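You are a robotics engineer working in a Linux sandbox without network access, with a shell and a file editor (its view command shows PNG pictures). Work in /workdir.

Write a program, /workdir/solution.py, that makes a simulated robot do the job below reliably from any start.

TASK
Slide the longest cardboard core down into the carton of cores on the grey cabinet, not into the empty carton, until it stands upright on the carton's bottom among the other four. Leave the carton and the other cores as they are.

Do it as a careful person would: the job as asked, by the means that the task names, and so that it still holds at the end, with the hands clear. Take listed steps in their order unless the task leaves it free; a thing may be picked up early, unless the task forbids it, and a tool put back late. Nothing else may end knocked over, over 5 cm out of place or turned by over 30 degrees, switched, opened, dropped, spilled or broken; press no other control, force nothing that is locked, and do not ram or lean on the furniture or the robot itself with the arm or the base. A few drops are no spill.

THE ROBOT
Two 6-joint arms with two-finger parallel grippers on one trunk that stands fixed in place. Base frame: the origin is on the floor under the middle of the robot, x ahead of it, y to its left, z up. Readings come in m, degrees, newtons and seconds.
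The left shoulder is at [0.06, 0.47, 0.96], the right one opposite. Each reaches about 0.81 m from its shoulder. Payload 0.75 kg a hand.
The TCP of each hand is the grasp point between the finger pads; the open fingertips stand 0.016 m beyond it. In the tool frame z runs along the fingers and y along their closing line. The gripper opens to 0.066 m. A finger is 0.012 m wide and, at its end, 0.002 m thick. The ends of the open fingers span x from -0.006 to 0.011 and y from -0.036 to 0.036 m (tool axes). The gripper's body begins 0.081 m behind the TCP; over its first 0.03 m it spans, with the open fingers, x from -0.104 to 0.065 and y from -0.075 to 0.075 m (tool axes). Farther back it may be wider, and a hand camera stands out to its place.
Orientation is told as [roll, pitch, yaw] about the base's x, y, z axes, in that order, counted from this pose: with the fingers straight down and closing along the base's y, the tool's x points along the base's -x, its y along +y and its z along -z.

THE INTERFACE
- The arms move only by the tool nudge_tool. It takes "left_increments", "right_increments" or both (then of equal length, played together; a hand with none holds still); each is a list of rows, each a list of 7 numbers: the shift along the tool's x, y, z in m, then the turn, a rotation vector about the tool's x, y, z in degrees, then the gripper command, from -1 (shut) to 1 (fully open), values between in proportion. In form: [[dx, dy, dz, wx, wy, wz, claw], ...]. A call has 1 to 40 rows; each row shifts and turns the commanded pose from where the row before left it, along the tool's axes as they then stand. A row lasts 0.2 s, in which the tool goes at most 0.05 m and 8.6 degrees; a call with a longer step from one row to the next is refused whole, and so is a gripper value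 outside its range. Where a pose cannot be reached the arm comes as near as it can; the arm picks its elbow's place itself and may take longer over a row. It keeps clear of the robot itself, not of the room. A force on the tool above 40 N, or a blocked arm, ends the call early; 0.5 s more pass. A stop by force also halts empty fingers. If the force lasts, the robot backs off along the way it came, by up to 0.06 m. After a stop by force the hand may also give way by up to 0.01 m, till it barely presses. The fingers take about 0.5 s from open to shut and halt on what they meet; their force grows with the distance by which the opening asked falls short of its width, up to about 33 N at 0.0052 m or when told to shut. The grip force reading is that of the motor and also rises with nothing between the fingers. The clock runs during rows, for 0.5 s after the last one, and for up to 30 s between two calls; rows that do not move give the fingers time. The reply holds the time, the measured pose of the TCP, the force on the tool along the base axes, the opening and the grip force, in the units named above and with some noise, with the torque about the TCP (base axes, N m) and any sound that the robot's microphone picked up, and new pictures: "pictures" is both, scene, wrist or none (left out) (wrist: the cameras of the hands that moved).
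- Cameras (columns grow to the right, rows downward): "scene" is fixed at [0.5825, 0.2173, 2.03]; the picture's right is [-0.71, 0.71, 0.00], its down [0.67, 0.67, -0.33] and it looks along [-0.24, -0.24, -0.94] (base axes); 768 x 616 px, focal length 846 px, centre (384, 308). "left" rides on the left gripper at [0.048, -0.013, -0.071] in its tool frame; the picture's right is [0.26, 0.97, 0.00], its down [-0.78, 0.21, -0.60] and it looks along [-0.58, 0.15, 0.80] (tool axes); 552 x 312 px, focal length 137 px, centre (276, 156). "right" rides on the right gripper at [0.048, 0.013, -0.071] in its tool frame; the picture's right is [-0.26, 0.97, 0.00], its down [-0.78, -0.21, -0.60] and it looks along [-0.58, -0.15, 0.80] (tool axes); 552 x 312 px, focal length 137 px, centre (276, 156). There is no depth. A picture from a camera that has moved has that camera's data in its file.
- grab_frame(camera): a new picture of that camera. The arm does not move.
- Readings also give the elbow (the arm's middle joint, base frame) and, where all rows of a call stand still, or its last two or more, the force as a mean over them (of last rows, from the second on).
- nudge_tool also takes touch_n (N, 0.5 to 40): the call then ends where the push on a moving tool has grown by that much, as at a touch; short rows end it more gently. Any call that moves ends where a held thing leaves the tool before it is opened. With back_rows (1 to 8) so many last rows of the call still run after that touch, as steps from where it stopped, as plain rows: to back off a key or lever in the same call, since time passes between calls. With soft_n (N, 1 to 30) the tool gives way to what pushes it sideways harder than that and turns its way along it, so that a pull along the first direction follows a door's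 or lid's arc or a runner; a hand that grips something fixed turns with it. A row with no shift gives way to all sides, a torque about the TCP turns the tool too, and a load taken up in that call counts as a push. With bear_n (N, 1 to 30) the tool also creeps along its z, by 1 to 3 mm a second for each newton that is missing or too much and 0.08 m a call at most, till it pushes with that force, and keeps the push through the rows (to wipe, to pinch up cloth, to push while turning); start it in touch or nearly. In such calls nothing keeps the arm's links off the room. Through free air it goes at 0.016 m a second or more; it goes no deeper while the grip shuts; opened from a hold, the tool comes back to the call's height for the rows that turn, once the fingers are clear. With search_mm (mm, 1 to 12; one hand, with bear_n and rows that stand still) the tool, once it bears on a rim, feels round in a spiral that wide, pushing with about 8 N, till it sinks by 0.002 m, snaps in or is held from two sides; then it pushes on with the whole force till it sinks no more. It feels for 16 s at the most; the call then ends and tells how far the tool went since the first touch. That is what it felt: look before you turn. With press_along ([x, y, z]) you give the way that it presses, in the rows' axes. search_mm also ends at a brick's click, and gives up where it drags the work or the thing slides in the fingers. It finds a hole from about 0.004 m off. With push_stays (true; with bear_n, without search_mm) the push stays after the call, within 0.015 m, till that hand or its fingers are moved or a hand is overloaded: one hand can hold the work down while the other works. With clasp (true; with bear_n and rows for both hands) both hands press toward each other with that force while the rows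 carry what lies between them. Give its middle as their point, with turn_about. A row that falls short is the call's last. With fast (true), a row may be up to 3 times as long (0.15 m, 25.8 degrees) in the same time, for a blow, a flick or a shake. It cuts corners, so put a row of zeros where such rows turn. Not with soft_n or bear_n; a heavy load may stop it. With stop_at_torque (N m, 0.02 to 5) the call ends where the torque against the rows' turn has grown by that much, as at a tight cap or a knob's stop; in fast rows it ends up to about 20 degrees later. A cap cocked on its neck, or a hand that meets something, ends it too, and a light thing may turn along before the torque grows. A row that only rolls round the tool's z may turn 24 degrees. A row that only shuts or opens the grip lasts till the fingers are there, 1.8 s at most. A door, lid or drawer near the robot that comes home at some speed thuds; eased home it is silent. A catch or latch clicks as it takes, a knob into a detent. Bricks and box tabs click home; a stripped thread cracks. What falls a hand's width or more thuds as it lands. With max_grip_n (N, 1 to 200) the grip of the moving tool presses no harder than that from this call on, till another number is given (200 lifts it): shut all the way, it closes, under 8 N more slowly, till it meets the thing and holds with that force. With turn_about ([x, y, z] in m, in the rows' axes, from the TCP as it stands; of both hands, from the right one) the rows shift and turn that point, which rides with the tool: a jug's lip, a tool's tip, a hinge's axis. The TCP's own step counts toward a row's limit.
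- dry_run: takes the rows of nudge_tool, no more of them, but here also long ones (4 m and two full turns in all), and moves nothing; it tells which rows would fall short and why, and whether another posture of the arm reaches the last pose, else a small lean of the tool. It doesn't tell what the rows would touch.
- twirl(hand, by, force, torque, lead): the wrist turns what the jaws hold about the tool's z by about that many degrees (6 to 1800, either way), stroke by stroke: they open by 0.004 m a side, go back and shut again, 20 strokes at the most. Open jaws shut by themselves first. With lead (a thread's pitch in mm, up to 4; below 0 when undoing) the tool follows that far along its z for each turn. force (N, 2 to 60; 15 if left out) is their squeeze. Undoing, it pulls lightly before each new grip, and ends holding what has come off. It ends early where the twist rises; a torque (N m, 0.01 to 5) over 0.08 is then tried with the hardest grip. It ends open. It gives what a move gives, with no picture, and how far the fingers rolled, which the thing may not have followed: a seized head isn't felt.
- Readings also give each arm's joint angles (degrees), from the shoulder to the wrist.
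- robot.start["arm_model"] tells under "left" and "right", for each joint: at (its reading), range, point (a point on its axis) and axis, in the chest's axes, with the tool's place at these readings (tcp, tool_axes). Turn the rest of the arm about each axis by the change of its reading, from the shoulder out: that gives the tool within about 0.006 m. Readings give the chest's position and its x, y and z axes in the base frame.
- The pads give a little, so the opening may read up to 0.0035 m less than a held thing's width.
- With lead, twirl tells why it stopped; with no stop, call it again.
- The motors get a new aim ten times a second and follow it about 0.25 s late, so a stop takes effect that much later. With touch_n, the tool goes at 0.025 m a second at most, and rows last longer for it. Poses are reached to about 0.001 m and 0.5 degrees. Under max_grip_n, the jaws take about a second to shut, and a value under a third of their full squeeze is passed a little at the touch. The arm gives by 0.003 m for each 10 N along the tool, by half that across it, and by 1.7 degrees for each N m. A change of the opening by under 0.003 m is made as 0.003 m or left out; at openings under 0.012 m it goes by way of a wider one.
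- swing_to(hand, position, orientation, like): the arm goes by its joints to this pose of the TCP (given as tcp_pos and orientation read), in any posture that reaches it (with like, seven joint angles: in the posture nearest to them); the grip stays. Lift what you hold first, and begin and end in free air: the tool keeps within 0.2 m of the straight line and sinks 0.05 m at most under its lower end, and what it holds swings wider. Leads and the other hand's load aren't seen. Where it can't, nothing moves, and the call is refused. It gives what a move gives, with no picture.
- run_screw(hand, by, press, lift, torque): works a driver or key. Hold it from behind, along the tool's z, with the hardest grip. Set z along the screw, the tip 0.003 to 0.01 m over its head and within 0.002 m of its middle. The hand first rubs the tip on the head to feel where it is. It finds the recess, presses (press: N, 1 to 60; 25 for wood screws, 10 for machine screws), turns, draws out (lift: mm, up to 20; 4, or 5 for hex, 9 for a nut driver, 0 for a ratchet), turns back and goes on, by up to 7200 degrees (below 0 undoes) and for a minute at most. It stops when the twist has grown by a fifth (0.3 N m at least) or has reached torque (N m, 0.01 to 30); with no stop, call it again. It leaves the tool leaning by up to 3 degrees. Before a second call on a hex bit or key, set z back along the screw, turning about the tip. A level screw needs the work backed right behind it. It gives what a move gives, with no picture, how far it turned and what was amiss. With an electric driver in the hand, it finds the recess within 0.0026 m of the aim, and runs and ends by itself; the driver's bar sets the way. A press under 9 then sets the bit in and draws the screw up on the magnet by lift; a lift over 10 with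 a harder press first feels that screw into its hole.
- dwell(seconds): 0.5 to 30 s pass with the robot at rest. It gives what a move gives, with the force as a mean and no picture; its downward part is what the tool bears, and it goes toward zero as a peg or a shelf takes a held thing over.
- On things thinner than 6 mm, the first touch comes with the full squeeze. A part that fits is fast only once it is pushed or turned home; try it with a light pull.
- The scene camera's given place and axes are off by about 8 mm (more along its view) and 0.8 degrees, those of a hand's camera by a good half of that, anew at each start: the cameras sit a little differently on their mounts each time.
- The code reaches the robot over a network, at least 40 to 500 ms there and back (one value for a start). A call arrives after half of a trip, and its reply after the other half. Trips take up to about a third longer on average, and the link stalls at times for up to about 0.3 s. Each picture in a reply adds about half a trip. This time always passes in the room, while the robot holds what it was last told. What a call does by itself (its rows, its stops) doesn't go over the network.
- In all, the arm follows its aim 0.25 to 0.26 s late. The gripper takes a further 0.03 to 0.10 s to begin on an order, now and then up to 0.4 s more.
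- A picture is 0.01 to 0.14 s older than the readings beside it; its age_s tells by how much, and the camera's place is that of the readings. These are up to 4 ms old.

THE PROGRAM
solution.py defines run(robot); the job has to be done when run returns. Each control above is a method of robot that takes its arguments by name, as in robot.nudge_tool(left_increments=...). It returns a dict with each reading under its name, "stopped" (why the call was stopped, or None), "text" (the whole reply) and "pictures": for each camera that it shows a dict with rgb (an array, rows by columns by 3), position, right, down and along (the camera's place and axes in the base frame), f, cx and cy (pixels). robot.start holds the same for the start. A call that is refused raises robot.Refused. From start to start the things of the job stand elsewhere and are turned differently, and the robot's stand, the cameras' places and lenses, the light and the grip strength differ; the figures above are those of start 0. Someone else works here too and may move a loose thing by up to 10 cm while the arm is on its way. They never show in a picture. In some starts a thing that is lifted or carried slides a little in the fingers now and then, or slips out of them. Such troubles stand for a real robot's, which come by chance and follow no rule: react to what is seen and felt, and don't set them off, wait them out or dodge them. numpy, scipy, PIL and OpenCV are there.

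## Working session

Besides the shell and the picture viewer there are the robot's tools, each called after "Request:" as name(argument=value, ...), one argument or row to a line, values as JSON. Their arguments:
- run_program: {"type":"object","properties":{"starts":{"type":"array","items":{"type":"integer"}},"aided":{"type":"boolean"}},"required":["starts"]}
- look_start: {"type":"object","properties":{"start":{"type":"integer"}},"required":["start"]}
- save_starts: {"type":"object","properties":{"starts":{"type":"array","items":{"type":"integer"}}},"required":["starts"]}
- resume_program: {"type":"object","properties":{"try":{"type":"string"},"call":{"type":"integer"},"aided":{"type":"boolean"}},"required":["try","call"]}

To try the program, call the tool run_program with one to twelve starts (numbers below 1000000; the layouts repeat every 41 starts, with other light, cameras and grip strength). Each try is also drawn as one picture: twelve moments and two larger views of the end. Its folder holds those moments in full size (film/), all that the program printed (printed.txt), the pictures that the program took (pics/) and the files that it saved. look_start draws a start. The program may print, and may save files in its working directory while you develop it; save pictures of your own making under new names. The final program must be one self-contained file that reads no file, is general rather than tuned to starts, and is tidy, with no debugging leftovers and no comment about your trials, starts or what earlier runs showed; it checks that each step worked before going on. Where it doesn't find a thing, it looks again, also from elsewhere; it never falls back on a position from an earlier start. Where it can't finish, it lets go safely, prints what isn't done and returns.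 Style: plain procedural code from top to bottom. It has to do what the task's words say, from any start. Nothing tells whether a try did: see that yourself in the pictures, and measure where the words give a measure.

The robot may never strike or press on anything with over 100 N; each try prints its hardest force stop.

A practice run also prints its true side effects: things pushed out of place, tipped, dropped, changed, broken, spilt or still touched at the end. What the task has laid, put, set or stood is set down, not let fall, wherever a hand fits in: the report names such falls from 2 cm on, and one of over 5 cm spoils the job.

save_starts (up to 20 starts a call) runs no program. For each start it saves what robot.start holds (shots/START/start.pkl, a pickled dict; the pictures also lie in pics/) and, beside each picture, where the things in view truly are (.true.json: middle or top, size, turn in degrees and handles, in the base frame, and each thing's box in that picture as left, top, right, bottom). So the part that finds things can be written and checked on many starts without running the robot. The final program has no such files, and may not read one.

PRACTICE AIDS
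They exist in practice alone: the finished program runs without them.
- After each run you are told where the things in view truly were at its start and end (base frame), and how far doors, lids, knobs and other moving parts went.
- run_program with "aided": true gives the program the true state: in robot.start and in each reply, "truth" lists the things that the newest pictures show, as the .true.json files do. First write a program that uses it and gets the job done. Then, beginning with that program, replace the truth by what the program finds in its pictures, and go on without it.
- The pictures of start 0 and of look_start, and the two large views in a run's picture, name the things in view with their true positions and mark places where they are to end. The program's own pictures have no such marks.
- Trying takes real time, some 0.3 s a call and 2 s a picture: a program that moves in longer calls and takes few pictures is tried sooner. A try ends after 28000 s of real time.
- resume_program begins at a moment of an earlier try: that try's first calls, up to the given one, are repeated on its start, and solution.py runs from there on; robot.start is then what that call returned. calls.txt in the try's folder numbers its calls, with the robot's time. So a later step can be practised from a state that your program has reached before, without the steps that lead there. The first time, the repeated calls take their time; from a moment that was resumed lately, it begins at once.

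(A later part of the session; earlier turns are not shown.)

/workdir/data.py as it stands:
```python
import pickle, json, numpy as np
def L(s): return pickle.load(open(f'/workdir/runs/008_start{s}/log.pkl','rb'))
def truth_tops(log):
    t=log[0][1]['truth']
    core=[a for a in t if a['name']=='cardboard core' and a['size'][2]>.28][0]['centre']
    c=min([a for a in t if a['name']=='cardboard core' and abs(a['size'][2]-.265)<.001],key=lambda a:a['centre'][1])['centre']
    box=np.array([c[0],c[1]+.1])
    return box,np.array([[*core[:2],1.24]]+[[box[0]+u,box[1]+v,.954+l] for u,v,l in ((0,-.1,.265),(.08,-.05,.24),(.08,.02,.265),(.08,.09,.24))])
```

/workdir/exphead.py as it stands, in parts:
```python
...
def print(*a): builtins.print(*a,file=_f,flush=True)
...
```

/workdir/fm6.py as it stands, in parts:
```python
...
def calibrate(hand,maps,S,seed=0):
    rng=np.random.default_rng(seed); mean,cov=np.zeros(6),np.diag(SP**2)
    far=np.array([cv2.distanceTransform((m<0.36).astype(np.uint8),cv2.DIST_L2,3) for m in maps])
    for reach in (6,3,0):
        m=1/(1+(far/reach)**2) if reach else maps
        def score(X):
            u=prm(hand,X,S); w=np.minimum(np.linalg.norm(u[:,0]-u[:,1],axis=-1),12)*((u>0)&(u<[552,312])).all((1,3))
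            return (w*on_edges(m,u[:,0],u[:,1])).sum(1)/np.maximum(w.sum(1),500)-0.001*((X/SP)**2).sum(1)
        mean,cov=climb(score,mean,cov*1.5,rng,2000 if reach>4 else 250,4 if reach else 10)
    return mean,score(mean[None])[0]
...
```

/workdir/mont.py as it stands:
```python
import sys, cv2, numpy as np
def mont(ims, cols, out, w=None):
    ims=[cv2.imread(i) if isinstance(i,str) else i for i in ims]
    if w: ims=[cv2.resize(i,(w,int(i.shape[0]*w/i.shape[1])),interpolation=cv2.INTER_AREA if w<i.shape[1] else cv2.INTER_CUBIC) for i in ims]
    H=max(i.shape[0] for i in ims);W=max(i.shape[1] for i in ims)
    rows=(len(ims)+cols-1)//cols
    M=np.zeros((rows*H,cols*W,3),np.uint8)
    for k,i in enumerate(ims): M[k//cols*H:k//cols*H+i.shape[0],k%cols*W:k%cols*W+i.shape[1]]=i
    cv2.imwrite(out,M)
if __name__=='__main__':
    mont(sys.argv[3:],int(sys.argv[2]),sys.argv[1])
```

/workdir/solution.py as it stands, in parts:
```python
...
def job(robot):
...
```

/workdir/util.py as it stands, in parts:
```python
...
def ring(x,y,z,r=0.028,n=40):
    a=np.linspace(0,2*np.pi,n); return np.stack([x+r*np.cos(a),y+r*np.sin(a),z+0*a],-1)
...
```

View /workdir/viz/a.png

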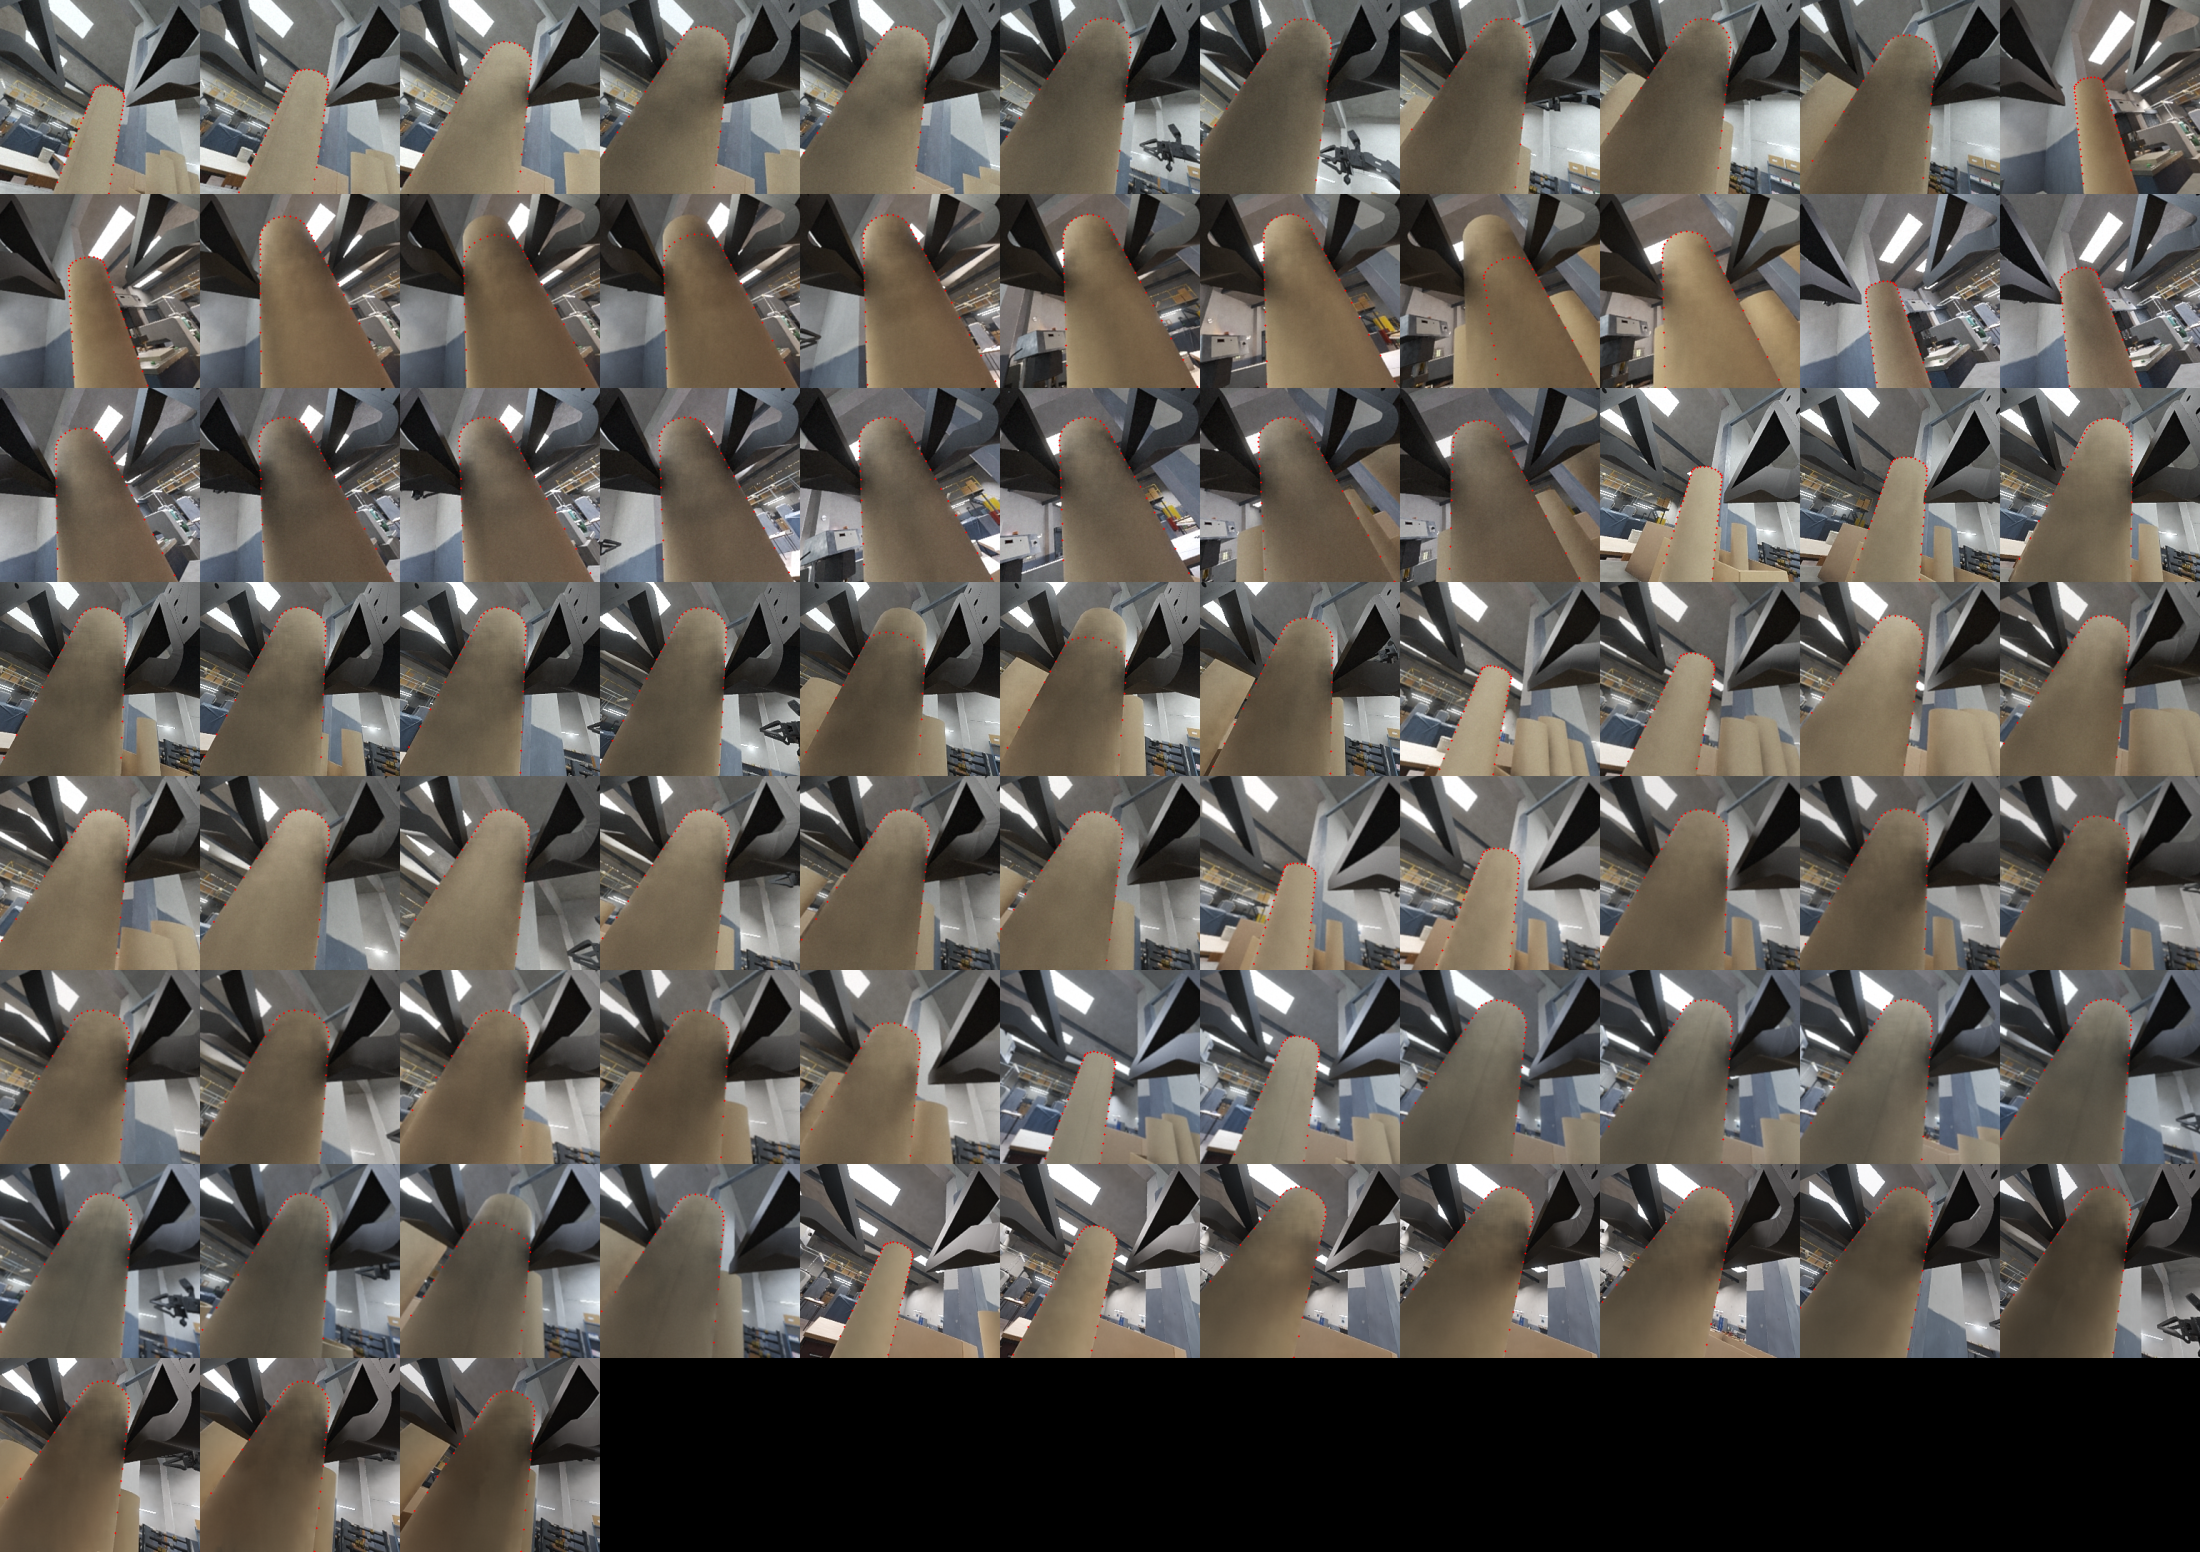

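```bash
cd /workdir
python - <<'E'
from data import *
s=L(0)[0][1]
for h in ('left',):
    m=s['arm_model'][h]
    for k,v in m.items():
        if isinstance(v,list) and v and isinstance(v[0],dict):
            for j in v: print(j)
        else: print(k,v)
print([k for k in s])
for t,r in L(0)[1:]:
    if t in('survey left','pre left','near left','leg2 left','leg5 left'): print(t,r['left_joint angles'])
for t,r in L(4)[1:]:
    if t.startswith(('leg2','leg5')): print(t,r['left_joint angles'])
for t,r in L(5)[1:]:
    if t.startswith(('leg2','leg5')): print(t,r['left_joint angles'])
E
```

```text
at [-0.2, -19.26, 0.0, 90.94, 0.12, 108.88, -0.14]
range [[-175.0, 175.0], [-104.0, 70.0], [0.0, 0.0], [2.0, 178.0], [-175.0, 175.0], [-105.0, 126.0], [-175.0, 175.0]]
point [[0.06, 0.47, -0.048], [0.06, 0.47, 0.0], [0.06, 0.47, 0.0], [0.0173, 0.4699, 0.3029], [0.2071, 0.4705, 0.3657], [0.3021, 0.4708, 0.3971], [0.301, 0.4706, 0.2924]]
axis [[0.0, 0.0, -1.0], [-0.0035, 1.0, 0.0], [0.0, 0.0, 0.0], [-0.0035, 1.0, 0.0], [-0.9493, -0.0033, -0.3143], [-0.0028, 1.0, -0.0019], [0.0098, 0.0019, 1.0]]
slides [False, False, False, False, False, False, False]
tcp [0.3002, 0.4704, 0.1974]
tool_axes [[-1.0, -0.0012, 0.009], [-0.0012, 1.0, -0.0019], [-0.009, -0.0019, -1.0]]
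['stopped', 'text', 'clock', 'left_tcp_pos', 'left_orientation', 'left_ft_force', 'left_moment', 'left_grip_width', 'left_grasp_force', 'left_joint angles', 'left_elbow', 'right_tcp_pos', 'right_orientation', 'right_ft_force', 'right_moment', 'right_grip_width', 'right_grasp_force', 'right_joint angles', 'right_elbow', 'chest position', 'chest axes', 'truth', 'pictures', 'arm_model']
survey left [52.2, -10.3, 0.0, 51.0, -1.1, 84.8, 164.9]
survey left [29.9, -9.9, 0.0, 49.8, -0.7, 86.2, 165.0]
pre left [39.2, -22.4, 0.0, 88.9, -1.6, 23.5, 1.0]
pre left [38.8, -22.6, 0.0, 123.1, 2.3, -10.9, -2.4]
near left [38.8, -12.6, 0.0, 115.2, 0.8, -12.4, -1.4]
near left [39.0, -6.0, 0.0, 108.4, 0.7, -12.1, -1.2]
leg2 left [60.2, 16.7, 0.0, 48.4, -0.7, 13.9, -0.1]
leg5 left [60.9, 36.6, 0.0, 45.3, -1.9, 7.7, 1.4]
survey left [45.8, -8.4, 0.0, 46.4, -1.0, 89.7, 164.8]
leg2 left [52.0, 16.5, 0.0, 45.8, -0.1, 20.3, -0.3]
leg5 left [53.6, 36.6, 0.0, 45.1, 1.4, 7.9, -1.6]
leg2 left [50.8, 20.4, 0.0, 45.8, 0.0, 7.9, -0.9]
leg5 left [51.2, 35.5, 0.0, 48.0, 1.4, 6.4, -2.0]
```

```bash
cd /workdir
cat > p1_base.py <<'E'
"""Stand the longest cardboard core upright in the carton that holds the other four.

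Lengths are in metres and angles in degrees. An arm's posture is
[turn, rise, bend, pitch, side, roll]: its turn about the vertical, the upper arm's rise,
the elbow's bend and the three angles of the wrist.
"""
import itertools

import cv2
import numpy as np
from scipy.ndimage import map_coordinates, maximum_filter
from scipy.optimize import least_squares
from scipy.spatial.transform import Rotation

# The things of the job.
RADIUS, LENGTH = 0.028, 0.29
CARTON = np.array([0.28, 0.24])
TABLE = 0.95
FLOOR, RIM = TABLE + 0.004, TABLE + 0.17

# The robot.
UPPER_ARM, FOREARM, HAND = 0.306, 0.3, 0.2
STRETCH = 0.58  # farthest useful distance from shoulder to wrist
TOOL_DOWN = np.diag([-1.0, 1.0, -1.0])
TOOL_LEVEL = np.array([[0.0, 0, 1], [0, 1, 0], [-1, 0, 0]])
OPEN, SHUT = 1, -1

# Likely sizes of the errors in the joint readings, the scene camera's pose and a hand camera's mount.
JOINT_ERROR = np.array([1.0, 0.7, 0.7, 1.5, 2.0, 2.5])
SCENE_ERROR = np.array([0.008, 0.008, 0.014, 0.7, 0.7, 0.7])
MOUNT_ERROR = np.array([0.004, 0.004, 0.009, 0.5, 0.5, 0.5])

# Edges of a finger in tool axes (mm, y counted from its pad).
FINGER_EDGES = [
    [(7.1, 1.6, 15.9), (18.7, 23.6, -37.7)],
    [(-1.6, -0.9, 16.0), (-25.1, 5.4, -50.5)],
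    [(-18.3, 6.5, -58.0), (-18.4, 6.4, -72.0)],
    [(26.9, 23.2, -47.0), (25.8, 25.2, -51.1), (23.3, 24.4, -55.3), (18.3, 25.2, -57.4), (18.3, 25.0, -70.0)],
    [(25.5, 5.3, -45.4), (26.7, 6.3, -48.4), (25.6, 6.5, -52.1), (23.0, 6.9, -55.2), (18.1, 7.0, -57.3),
     (18.1, 7.0, -70.0)],
    [(1.9, 1.1, -2.1), (9.7, 5.0, -41.9), (18.3, 6.6, -51.1), (18.4, 6.3, -53.7), (16.0, 6.7, -53.8),
     (-17.0, 5.9, -54.1), (1.3, 0.9, -2.3)],
]

# Points on the lower outline of the open hand, its camera and the wrist, in tool axes.
HAND_OUTLINE = np.array([(x, side * y, z) for side in (-1, 1) for x, y, z in [
    (0.006, 0.036, 0.016), (0.012, 0.046, -0.015), (0.027, 0.058, -0.048), (0.03, 0.075, -0.08),
    (0.03, 0.075, -0.11), (0.03, 0.04, -0.095), (0.065, 0.025, -0.07), (0.065, 0.025, -0.11),
    (0.04, 0.04, -0.14), (0.04, 0.04, -0.18), (0.04, 0.04, -0.22)]])


class Trouble(Exception):
    """A step did not work."""


# ---------------------------------------------------------------- geometry

def rot(axes, angles):
    return Rotation.from_euler(axes, angles, degrees=True).as_matrix()


def unit(v):
    return v / np.linalg.norm(v, axis=-1, keepdims=True)


def circle(count):
    a = np.linspace(0, 2 * np.pi, count, endpoint=False)
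    return np.c_[np.cos(a), np.sin(a), np.zeros(count)]


def pieces(lines, step):
    """Starts and ends of the short pieces that make up some polylines."""
    cuts = [np.linspace(a, b, int(np.ceil(np.linalg.norm(np.subtract(a, b)) / step)) + 1)
            for line in lines for a, b in zip(line, line[1:])]
    return np.array([np.vstack([c[:-1] for c in cuts]), np.vstack([c[1:] for c in cuts])])


def search(score, centre, spread, count, rounds, keep=60):
    """Maximise score (one value for each row of candidates) by differential evolution."""
    rng = np.random.default_rng(0)
    tries = centre + np.asarray(spread) * rng.standard_normal((count, len(centre)))
    values = score(tries)
    for _ in range(rounds):
        best = np.argsort(-values)[:keep]
        a, b, c = tries[best[rng.integers(keep, size=(3, 2 * keep))]]
        fresh = a + rng.uniform(0.1, 0.9, (2 * keep, 1)) * (b - c)
        tries, values = np.vstack([tries[best], fresh]), np.r_[values[best], score(fresh)]
    return tries[values.argmax()], values.max()


def posture(turn, out, up, dip, side=0, roll=0):
    """The posture with the wrist so far out and up from the shoulder and the tool dipped so far below level."""
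    span, slope = np.hypot(out, up), np.degrees(np.arctan2(up, out))
    a, b = [np.degrees(np.arccos(np.clip((p * p + span * span - q * q) / (2 * p * span), -1, 1)))
            for p, q in ((UPPER_ARM, FOREARM), (FOREARM, UPPER_ARM))]
    return np.array([turn, slope + a, a + b, dip + slope - b, side, roll])


def posture_of(arm, position, axes):
    wrist = position - HAND * axes[:, 2] - arm['shoulder']
    turn = np.degrees(np.arctan2(wrist[1], wrist[0]))
    angles = Rotation.from_matrix(rot('z', -turn) @ axes @ TOOL_LEVEL.T).as_euler('YZX', degrees=True)
    return posture(turn, np.hypot(wrist[0], wrist[1]), wrist[2], *angles)


def pose_of(arm, q):
    upper, fore = np.radians([q[1], q[1] - q[2]])
    wrist = [UPPER_ARM * np.cos(upper) + FOREARM * np.cos(fore), 0, UPPER_ARM * np.sin(upper) + FOREARM * np.sin(fore)]
    turn = rot('z', q[0])
    axes = turn @ rot('YZX', [q[3] - q[1] + q[2], q[4], q[5]]) @ TOOL_LEVEL
    return arm['shoulder'] + turn @ wrist + HAND * axes[:, 2], axes


def reach(arm, point, offset=(0, 0, 0), dip=0, roll=0):
    """The posture that brings the tool's point at offset to point, the tool facing away from the shoulder."""
    d = np.asarray(point) - arm['shoulder']
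    ahead = rot('YX', [dip, roll]) @ TOOL_LEVEL @ np.add(offset, [0, 0, HAND])
    distance = np.hypot(d[0], d[1])
    turn = np.degrees(np.arctan2(d[1], d[0]) - np.arcsin(ahead[1] / distance))
    return posture(turn, np.sqrt(distance ** 2 - ahead[1] ** 2) - ahead[0], d[2] - ahead[2], dip, 0, roll)


def stretch(q):
    return np.sqrt(UPPER_ARM ** 2 + FOREARM ** 2 + 2 * UPPER_ARM * FOREARM * np.cos(np.radians(q[2])))


def reading_error(q, errors):
    """By how much the true posture differs from the one read; errors[4] is that of the forearm's roll."""
    pitch = np.radians(q[3])
    return np.r_[errors[:4], errors[4] * np.sin(pitch), errors[5] + errors[4] * np.cos(pitch)]


def true_posture(arm):
    return arm['read'] + reading_error(arm['read'], arm['errors'])


def in_carton(carton, points):
    """How far points lie within the carton's walls along its two axes; the carton is [x, y, yaw]."""
    return CARTON / 2 - np.abs((np.asarray(points)[..., :2] - carton[:2]) @ rot('z', carton[2])[:2, :2])


E
cat > p2_vision.py <<'E'
# ---------------------------------------------------------------- pictures

def given_pose(picture):
    return np.array(picture['position']), np.array([picture['right'], picture['down'], picture['along']]).T


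def shifted(pose, change):
    """A camera's pose after a shift and a turn in its own axes; change may have several rows."""
    position, axes = pose
    return position + change[..., :3] @ axes.T, axes @ Rotation.from_rotvec(change[..., 3:], degrees=True).as_matrix()


def make_view(rig, picture):
    """A picture with what is needed to place it; tone holds log brightness and warmth of colour."""
    log = np.log(picture['rgb'].astype(np.float32) + 12)
    warmth = log[..., 0] - log[..., 2]
    return {'rig': rig, 'read': rig.get('read'), 'rgb': picture['rgb'], 'f': picture['f'],
            'centre': np.array([picture['cx'], picture['cy']]),
            'tone': np.dstack([log.mean(2), warmth - np.clip(np.percentile(warmth, 35), -0.2, 0.1)])}


def camera_pose(view):
    rig = view['rig']
    if view['read'] is None:
        return shifted(rig['mount'], rig['errors'])
    position, axes = pose_of(rig, view['read'] + reading_error(view['read'], rig['errors']))
    return position + axes @ rig['mount'][0], axes @ rig['mount'][1]


def project(view, pose, points):
    d = (points - pose[0]) @ pose[1]
    return view['centre'] + view['f'] * d[..., :2] / np.maximum(d[..., 2:], 1e-4)


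def rays(view, pixels):
    d = (pixels - view['centre']) / view['f']
    return unit(np.concatenate([d, np.ones_like(d[..., :1])], -1))


def sample(image, pixels):
    """The image's values at pixels, NaN outside it."""
    count = pixels.size // 2
    grid = np.resize(np.clip(pixels, -1e4, 1e4).astype(np.float32) - 0.5, (count // 1024 + 1, 1024, 2))
    values = cv2.remap(image, grid, None, cv2.INTER_LINEAR, borderValue=(np.nan,) * 4)
    return values.reshape(-1, image.shape[2])[:count].reshape(*pixels.shape[:-1], -1)


def edge_maps(view):
    """Edge strength for 13 directions of the gradient, from 0 to 180 degrees."""
    grey = cv2.GaussianBlur(view['rgb'].astype(np.float32).mean(2), (0, 0), 0.8)
    gx, gy = cv2.Sobel(grey, -1, 1, 0) / 8, cv2.Sobel(grey, -1, 0, 1) / 8
    size, directions = np.hypot(gx, gy), np.linspace(0, np.pi, 13, dtype=np.float32)[:, None, None]
    return size / (size + 3) * np.cos(np.arctan2(gy, gx) - directions) ** 8


def on_edges(maps, starts, ends):
    middle, d = (starts + ends) / 2 - 0.5, ends - starts
    direction = np.arctan2(d[..., 0], -d[..., 1]) % np.pi * 12 / np.pi
    return map_coordinates(maps, [direction, middle[..., 1], middle[..., 0]], order=1)


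def fit_mount(arm, views):
    """Where the hand's camera sits, from the edges of the open fingers, which stay put in all its views."""
    maps = np.exp(sum(np.log(edge_maps(view) + 0.03) for view in views) / len(views))
    distance = np.array([cv2.distanceTransform((m < 0.36).astype(np.uint8), cv2.DIST_L2, 3) for m in maps])
    finger = pieces(FINGER_EDGES, 4) / 1000 + [0, arm['width'] / 2, 0]
    fingers = np.concatenate([finger, finger * [1, -1, 1]], 1)

    def score(evidence, changes):
        position, axes = shifted(arm['given mount'], changes)
        starts, ends = [project(views[0], (position[:, None], axes), points) for points in fingers]
        shown = ((starts > 0) & (starts < maps.shape[:0:-1])).all(-1)
        weight = shown * np.minimum(np.linalg.norm(ends - starts, axis=-1), 12)
        match = (weight * on_edges(evidence, starts, ends)).sum(1) / np.maximum(weight.sum(1), 500)
        return match - 0.001 * ((changes / MOUNT_ERROR) ** 2).sum(1)

    nearness = 1 / (1 + (distance / 5) ** 2)
    rough, _ = search(lambda c: score(nearness, c), np.zeros(6), MOUNT_ERROR, 4000, 20)
    change, match = search(lambda c: score(maps, c), rough, MOUNT_ERROR * [0.2, 0.2, 0.1, 1, 1, 1], 500, 40)
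    return shifted(arm['given mount'], change) if match > 0.42 else None


def find_vertical(view):
    """The way up in the camera's axes, from the point where the room's upright lines meet."""
    grey = cv2.resize(cv2.cvtColor(view['rgb'], cv2.COLOR_RGB2GRAY), None, fx=2, fy=2, interpolation=cv2.INTER_CUBIC)
    ends = (cv2.createLineSegmentDetector().detect(grey)[0].reshape(-1, 2, 2) + 0.5) / 2
    length = np.linalg.norm(ends[:, 0] - ends[:, 1], axis=1)
    ends, length = ends[length > 14], length[length > 14]
    axes = camera_pose(view)[1]
    normals = unit(np.cross(rays(view, ends[:, 0]), rays(view, ends[:, 1]))) @ axes.T
    lean, support = search(lambda t: np.exp(-((t @ normals[:, :2].T + normals[:, 2]) / 0.01) ** 2) @ length,
                           np.zeros(2), [0.06, 0.06], 4000, 12)
    return unit(np.r_[lean, 1]) @ axes if support > 350 else None


def ring_score(inner, rim, outer):
    """How well tones across a circle fit a core's end: a light card rim round a darker hollow."""
    hollow = np.clip((rim[..., 0] - inner[..., 0]) / 0.25, -1, 1)
    step = rim - outer
    outline = np.clip((np.maximum(step[..., 0], -0.4 * step[..., 0]) + np.maximum(step[..., 1], 0)) / 0.15, 0, 1)
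    card = np.clip((np.minimum(rim[..., 1], inner[..., 1] + 0.15) - 0.05) / 0.15, 0, 1)
    return np.nan_to_num(hollow * (0.4 + 0.6 * outline) * card)


def find_rings(view):
    """The upper ends of cores in one view, each with its pixel, its distance by size and its score."""
    pose, level, cell, edge = camera_pose(view), TABLE + 0.92 * LENGTH, 0.002, 22
    x, y = np.meshgrid(np.arange(0.15, 0.9, cell), np.arange(-0.7, 0.7, cell), indexing='ij')
    plane = np.dstack([x, y, np.full_like(x, level)])
    flat = sample(view['tone'], project(view, pose, plane))
    radii, sizes = np.array([0.0195, 0.026, 0.0325]), np.array([0.84, 0.92, 1.0, 1.08, 1.17])

    def moved(by):
        i, j = edge + np.round(by[:2] / cell).astype(int)
        return flat[i:i - 2 * edge, j:j - 2 * edge]

    maps = np.array([sum(ring_score(*[moved(size * r * way) for r in radii]) for way in circle(20)) / 20
                     for size in sizes])
    best = maps.max(0)
    peaks = np.argwhere((best == maximum_filter(best, 15)) & (best > 0.6))
    bands = circle(32) * np.array([0.0215, 0.026, 0.0305])[:, None, None, None]

    def sharpness(centres):
        inner, rim, outer = sample(view['tone'], project(view, pose, centres[:, None] + bands))[..., 0]
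        return np.nan_to_num(np.tanh(2 * (rim - inner)) + 0.6 * np.tanh(2 * np.abs(rim - outer))).mean(1)

    rings = []
    for i, j in sorted(peaks, key=lambda p: -best[tuple(p)])[:12]:
        ray = (plane[i + edge, j + edge] - pose[0]) / sizes[maps[:, i, j].argmax()]
        fit, _ = search(lambda c: sharpness(pose[0] + (ray + c[:, :3]) * (1 + c[:, 3:])),
                        np.zeros(4), [0.0015, 0.0015, 0.0015, 0.04], 200, 10, 30)
        pixel = project(view, pose, pose[0] + ray + fit[:3])
        if all(np.linalg.norm(pixel - ring['pixel']) > 4 for ring in rings):
            rings.append({'view': view, 'pixel': pixel, 'score': best[i, j],
                          'distance': np.linalg.norm(ray + fit[:3]) * (1 + fit[3])})
    return rings


def match_rings(rings):
    """Group the rings of several views by core: a list of (top of the core, its rings)."""
    poses = [camera_pose(ring['view']) for ring in rings]
    origin = np.array([pose[0] for pose in poses])
    way = np.array([pose[1] @ rays(ring['view'], ring['pixel']) for pose, ring in zip(poses, rings)])
    distance, score = np.array([[ring['distance'], ring['score']] for ring in rings]).T
    view = np.array([id(ring['view']) for ring in rings])
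    along = way[:, :, None] * way[:, None]
    weight = ((np.eye(3) - along) / (0.025 * distance[:, None, None]) ** 2 + along / (0.13 * distance[:, None, None]) ** 2)
    guess = origin + way * distance[:, None]

    def meet(members):
        top = np.linalg.solve(weight[members].sum(0), np.einsum('nij,nj->i', weight[members], guess[members]))
        return top, np.einsum('ni,nij,nj->n', top - guess, weight, top - guess)

    free, groups = np.ones(len(rings), bool), []
    while True:
        best = (1.0, None)
        for pair in itertools.combinations(np.flatnonzero(free), 2):
            misfit = meet(list(pair))[1]
            if view[pair[0]] == view[pair[1]] or misfit[list(pair)].max() > 9:
                continue
            near = sorted(np.flatnonzero(free & (misfit < 14)), key=lambda k: -misfit[k])
            members = list({view[k]: k for k in near}.values())
            top, misfit = meet(members)
            value = (score * (1 - misfit / 12))[members].sum()
            apart = all(np.linalg.norm((top - other)[:2]) > 1.6 * RADIUS for other, _ in groups)
            if value > best[0] and apart and RIM + 0.04 < top[2] < TABLE + LENGTH + 0.03:
                best = (value, top, members)
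        if best[1] is None:
            return groups
        groups.append((best[1], [rings[k] for k in best[2]]))
        free[best[2]] = False


def adjust(rigs, groups):
    """Fit the errors of the arms and the scene camera, and the cores' tops, to all that was seen."""
    likely = np.array([rig['likely'] for rig in rigs])

    def misfit(x):
        scaled, tops = x[:likely.size], x[likely.size:].reshape(-1, 3) / 100
        for rig, errors in zip(rigs, scaled.reshape(-1, 6) * likely):
            rig['errors'] = errors
        parts = [scaled]
        for view in (view for rig in rigs for view in rig['levelled']):
            parts.append(np.degrees((camera_pose(view)[1] @ view['up'])[:2]) / 0.35)
        for top, (_, rings) in zip(tops, groups):
            parts += [(project(r['view'], camera_pose(r['view']), top) - r['pixel']) / 0.7 for r in rings]
        if len(groups) == 5:
            parts.append([(tops[:, 2].max() - TABLE - LENGTH - 0.001) / 0.003])
        return np.concatenate(parts)

    start = np.r_[np.ravel([rig['errors'] for rig in rigs] / likely), np.ravel([top for top, _ in groups]) * 100]
    fit = least_squares(misfit, start, loss='soft_l1', f_scale=2, max_nfev=25)
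    misfit(fit.x)
    return fit.x[likely.size:].reshape(-1, 3) / 100


def find_carton(views, cores):
    """The carton round these cores as [x, y, yaw], from its rim's edges in all views, and how well they fit."""
    corners = [(*(CARTON / 2 - 0.002) * way, 0) for way in ((1, 1), (1, -1), (-1, -1), (-1, 1), (1, 1))]
    rim = pieces([corners], 0.02)
    poses = [camera_pose(view) for view in views]
    maps = [edge_maps(view) * (cv2.blur(view['tone'][..., 1], (5, 5)) > 0.1) for view in views]

    def score(evidence, cartons):
        turn = rot('z', cartons[:, 2])
        starts, ends = rim[:, None] @ turn.transpose(0, 2, 1) + np.insert(cartons[:, :2], 2, RIM, 1)[:, None]
        match = np.mean([on_edges(m, project(view, pose, starts), project(view, pose, ends))
                         for m, view, pose in zip(evidence, views, poses)], (0, 2))
        beyond = np.abs((cores[:, :2] - cartons[:, None, :2]) @ turn[:, :2, :2]) + RADIUS - CARTON / 2
        return match - 5 * np.maximum(beyond - 0.004, 0).sum((1, 2))

    carton, spread = np.r_[cores[:, :2].mean(0), 0], np.array([0.04, 0.04, 90])
    for width, count in ((0.014, 12000), (0.003, 600)):
        sizes = [2 * int(width * view['f'] / np.linalg.norm(cores[0] - pose[0]) / 2) + 1 for view, pose in zip(views, poses)]
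        evidence = [np.array([cv2.blur(cv2.dilate(m, np.ones((k, k))), (k + 2, k + 2)) for m in stack])
                    for stack, k in zip(maps, sizes)]
        carton, match = search(lambda c: score(evidence, c), carton, spread, count, 15)
        spread = np.array([0.005, 0.005, 2])
    return carton, match


def core_outline(view, cores):
    """Pixels along the sides and top of cores seen from below; a core is its top and its lean in tool axes."""
    pose = view['rig']['mount']
    top, axis = cores[:, None, :3], unit(np.insert(cores[:, 3:], 0, 1, 1))[:, None]
    away = pose[0] - top
    away -= axis * (away * axis).sum(-1, keepdims=True)
    half = np.arccos(np.minimum(RADIUS / np.linalg.norm(away, axis=-1, keepdims=True), 0.95))
    angle = half * np.r_[-np.ones(16), np.linspace(-1, 1, 21), np.ones(16)][:, None]
    drop = np.r_[np.linspace(0.128, 0.008, 16), np.zeros(21), np.linspace(0.008, 0.128, 16)][:, None]
    skin = unit(away) * np.cos(angle) + np.cross(axis, unit(away)) * np.sin(angle)
    return project(view, pose, top + axis * drop + 0.975 * RADIUS * skin)


def fit_core(view, expected, spread):
    """The core before or between the fingers as its top and its axis in tool axes, or None."""
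    def score(tone, gap, cores):
        outline = core_outline(view, cores)
        middle, inward = (outline[:, 1:] + outline[:, :-1]) / 2, unit(np.diff(outline, axis=1))[..., ::-1] * [1, -1]
        inner, outer = sample(tone, middle + gap * inward), sample(tone, middle - gap * inward)
        step = np.abs(inner[..., 0] - outer[..., 0]) + 3 * np.maximum(inner[..., 1] - outer[..., 1], 0)
        match = np.clip((inner[..., 1] - 0.04) / 0.12, 0, 1) * step / (step + 0.5)
        shown = np.maximum(np.isfinite(match).sum(1), 36)
        return np.nansum(match, 1) / shown - 0.002 * (((cores - expected) / spread) ** 2).sum(1)

    soft = cv2.GaussianBlur(view['tone'], (0, 0), 2)
    rough, _ = search(lambda c: score(soft, 4, c), expected, spread, 8000, 15)
    core, match = search(lambda c: score(view['tone'], 1.2, c), rough, [0.002, 0.002, 0.004, 0.015, 0.015], 500, 40)
    view['match'] = match
    return (core[:3], unit(np.r_[1, core[3:]])) if match > 0.17 else None


E
cat > t_vis.py <<'E'
import sys,time
from data import *
exec(open('p1_base.py').read()+open('p2_vision.py').read())
from mont import mont
np.set_printoptions(precision=1,suppress=True,linewidth=220)
SH={'left':np.array([.06,.47,.96]),'right':np.array([.06,-.47,.96])}
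def upd(arm,r):
    h=arm['name']; p=np.array(r[h+'_tcp_pos']); R=rot('xyz',r[h+'_orientation'])@TOOL_DOWN
    arm['read']=posture_of(arm,p,R); arm['width']=r[h+'_grip_width']; return p,R
def setup(s):
    log=L(s); rigs={}; views=[]
    for h in SH:
        arm=rigs[h]=dict(name=h,shoulder=SH[h],errors=np.zeros(6),likely=JOINT_ERROR,levelled=[])
        p,R=upd(arm,log[0][1]); cp,cA=given_pose(log[0][1]['pictures'][h]); arm['mount']=arm['given mount']=(R.T@(cp-p),R.T@cA)
        vs=[]
        for t,r in log[:22]:
            if t=='start' or t in('up '+h,'survey '+h,'park '+h):
                upd(arm,r); vs.append(make_view(arm,r['pictures'][h]))
                if t.startswith('survey'): views.append(vs[-1])
        arm['mount']=fit_mount(arm,vs)
        for v in vs: v['up']=find_vertical(v)
        arm['levelled']=[v for v in vs if v['up'] is not None]
    c=[r for t,r in log if t=='scene'][0]['pictures']['scene']
    rigs['scene']=dict(name='scene',mount=given_pose(c),errors=np.zeros(6),likely=SCENE_ERROR,levelled=[])
    views.append(make_view(rigs['scene'],c))
    return log,rigs,views
if __name__=='__main__':
  ims=[]
  for s in [int(a) for a in sys.argv[1:]] or (0,1,3,4,5,6,7,8):
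    t0=time.time(); log,rigs,views=setup(s); box,T=truth_tops(log); RG=list(rigs.values()); t1=time.time()
    adjust(RG,[])
    rings=[r for v in views for r in find_rings(v)]; t2=time.time()
    G=match_rings(rings); t3=time.time(); tops=adjust(RG,G); t4=time.time()
    print(s,'n',len(rings),[len(g[1]) for g in G],'lev',[len(r['levelled']) for r in RG],'L',rigs['left']['errors'],'R',rigs['right']['errors'])
    print('   err',*[((t-T[np.linalg.norm(T-t,axis=1).argmin()])*1000).round(0) for t in tops])
    k=tops[:,2].argmax(); carton,m=find_carton(views,np.delete(tops,k,0)); t5=time.time()
    print('   carton',(carton[:2]-box)*1000,round(carton[2]%180,1),round(m,2),'t',np.diff([t0,t1,t2,t3,t4,t5]))
    for t,r in log[22:]:
        h=t.split()[-1]
        if t.startswith('near') or (t.startswith('pre') and 'scene' not in r['pictures']):
            arm=rigs[h]; upd(arm,r); v=make_view(arm,r['pictures'][h]); p,R=pose_of(arm,true_posture(arm)); e=R.T@(tops[k]-p); ax=R.T@[0,0,-1]
            f=fit_core(v,np.r_[e,ax[1:]/ax[0]],np.array([.01,.03,.03,.02,.02])); print('    ',t,(f[0]-e)*1000,np.degrees(f[1]-ax)[1:],round(v['match'],2))
    for v in views:
        im=v['rgb'][:,:,::-1].copy(); P=camera_pose(v)
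        for t in tops:
            for u in project(v,P,t+RADIUS*circle(16)): cv2.circle(im,(int(u[0]),int(u[1])),0,(0,0,255),-1)
        c=np.array([(*(CARTON/2)*w,0) for w in ((1,1),(1,-1),(-1,-1),(-1,1),(1,1))])@rot('z',carton[2]).T+[*carton[:2],RIM]
        for u in project(v,P,pieces([c],.015)[0]): cv2.circle(im,(int(u[0]),int(u[1])),1,(0,255,0),-1)
        ims.append(im[:220,60:500] if v['read'] is not None else cv2.resize(im,(275,220)))
  mont(ims,5,'viz/a.png')
E
python t_vis.py
```

```text
0 n 24 [5, 5, 5, 4, 4] lev [5, 5, 0] L [ 0.5  0.4 -0.3  0.4 -2.2 -1.4] R [-0.1  0.4 -0.1  0.7  1.3  0.6]
   err [-4.  1. -1.] [-4.  1. -1.] [-4.  0. -1.] [-4.  2. -1.] [-4.  1. -2.]
   carton [-2.7  0.8] 90.3 0.49 t [2.8 1.1 0.  0.4 1.8]
     near left [-4.2 -1.2  0.7] [-0.3  0.2] 0.55
     near left [-4.  -1.4  2.4] [-0.2  0.1] 0.57
1 n 27 [5, 5, 5, 4, 4] lev [5, 5, 0] L [ 1.4  0.3 -0.4 -0.4 -4.4  0.5] R [-0.6 -0.2 -0.   0.8  0.5 -2.2]
   err [ 0. -2. -4.] [ 1. -4. -2.] [ 1. -3. -4.] [ 1. -3. -5.] [ 1. -3. -5.]
   carton [ 0.7 -2.4] 90.0 0.44 t [2.8 1.1 0.  0.6 1.7]
     near right [-0.2 -1.3 -1. ] [-0.1 -0.3] 0.62
     near right [-1.7 -0.9  2.5] [-0.3 -0.9] 0.59
3 n 18 [5, 5, 3, 3, 2] lev [5, 5, 0] L [-0.8  0.3 -0.3  0.3  3.1  0.8] R [-1.4 -0.1 -0.1  0.   2.8 -1.4]
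   err [ 3.  6. -7.] [10.  5. -9.] [10.  3. -9.] [10.  4. -9.] [ 9.  2. -9.]
   carton [5.1 7.1] 90.9 0.36 t [2.6 0.9 0.  0.4 1.5]
     near right [-3.9 -8.4 -4.3] [-0.3 -0.4] 0.62
     near right [-4.  -8.1 -4. ] [-0.2 -0.4] 0.59
4 n 27 [5, 5, 5, 5, 5] lev [5, 5, 0] L [ 0.9  0.3 -0.4  2.5 -1.2  3.6] R [ 0.7  0.2 -0.  -0.2 -1.6 -1.8]
   err [-4.  1. -5.] [ 1.  1. -7.] [-0.  2. -6.] [ 2. -0. -8.] [ 2. -2. -8.]
   carton [-1.1  1. ] 90.9 0.41 t [2.5 1.  0.  0.7 1.6]
     near left [-9.3 -0.2  0.3] [0.1 0.1] 0.55
     near left [-8.8  0.1 -0.3] [-0.1  0.7] 0.57
5 n 21 [5, 5, 5, 3, 3] lev [5, 5, 0] L [-0.7 -0.2 -0.4 -1.1  1.3 -1. ] R [-0.8 -0.2  0.4 -0.8 -2.3 -3.1]
   err [ 8. -8. -4.] [ 19. -11.  -9.] [ 17. -13. -10.] [-3.  5.  2.] [ 16. -12. -10.]
   carton [8.7 0.7] 91.2 0.26 t [2.7 1.  0.  0.5 1.6]
     near left [ 0.1 -3.2  7.4] [-0.3 -0. ] 0.56
     near left [-0.1 -4.4  8.7] [-0.1 -0.1] 0.6
6 n 25 [5, 5, 5, 4, 4] lev [5, 5, 0] L [-0.4  0.2 -0.5 -0.   0.1  1.4] R [ 0.3  0.5 -0.4  0.5 -0.7 -7.3]
   err [ 1. -0. -5.] [ 3. -5. -6.] [ 3. -3. -6.] [ 3. -2. -6.] [ 3. -4. -6.]
   carton [  1.6 -12.5] 90.4 0.33 t [2.6 1.  0.  0.5 1.6]
     near left [-11.   -1.3   0.6] [-0.8  1. ] 0.46
     near left [-7.8 -1.8 -2. ] [ 0.2 -0.2] 0.48
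7 n 24 [5, 5, 5, 5, 3] lev [5, 5, 0] L [-0.4 -0.2 -0.1 -0.3  1.1 -0.3] R [ 0.4 -0.1 -0.3 -1.7 -0.4  5.1]
   err [ 3.  2. -3.] [ 3.  2. -2.] [ 4.  1. -3.] [ 3.  1. -2.] [ 3.  1. -3.]
   carton [5.7 0.9] 89.9 0.48 t [2.6 1.  0.  0.4 1.6]
     near left [-2.7 -2.  -3.9] [-0.3 -0.1] 0.54
     near left [-3.  -2.4 -2.7] [0.2 0.7] 0.57
8 n 26 [5, 5, 5, 5, 3] lev [5, 5, 0] L [-0.8  0.1  0.   0.6  1.4 -4.1] R [ 0.7 -0.2  0.   3.2 -2.4 -1.8]
   err [-9. -3. -3.] [-8. -3. -3.] [-8. -3. -3.] [-9. -3. -3.] [-6. -2. -3.]
   carton [-7.8 -2.4] 89.6 0.49 t [2.5 1.  0.  0.4 1.5]
     near left [-1.8  2.7 -2.3] [0.1 0.8] 0.58
     near left [-4.5  2.9  1. ] [-0.1 -0.1] 0.59
```

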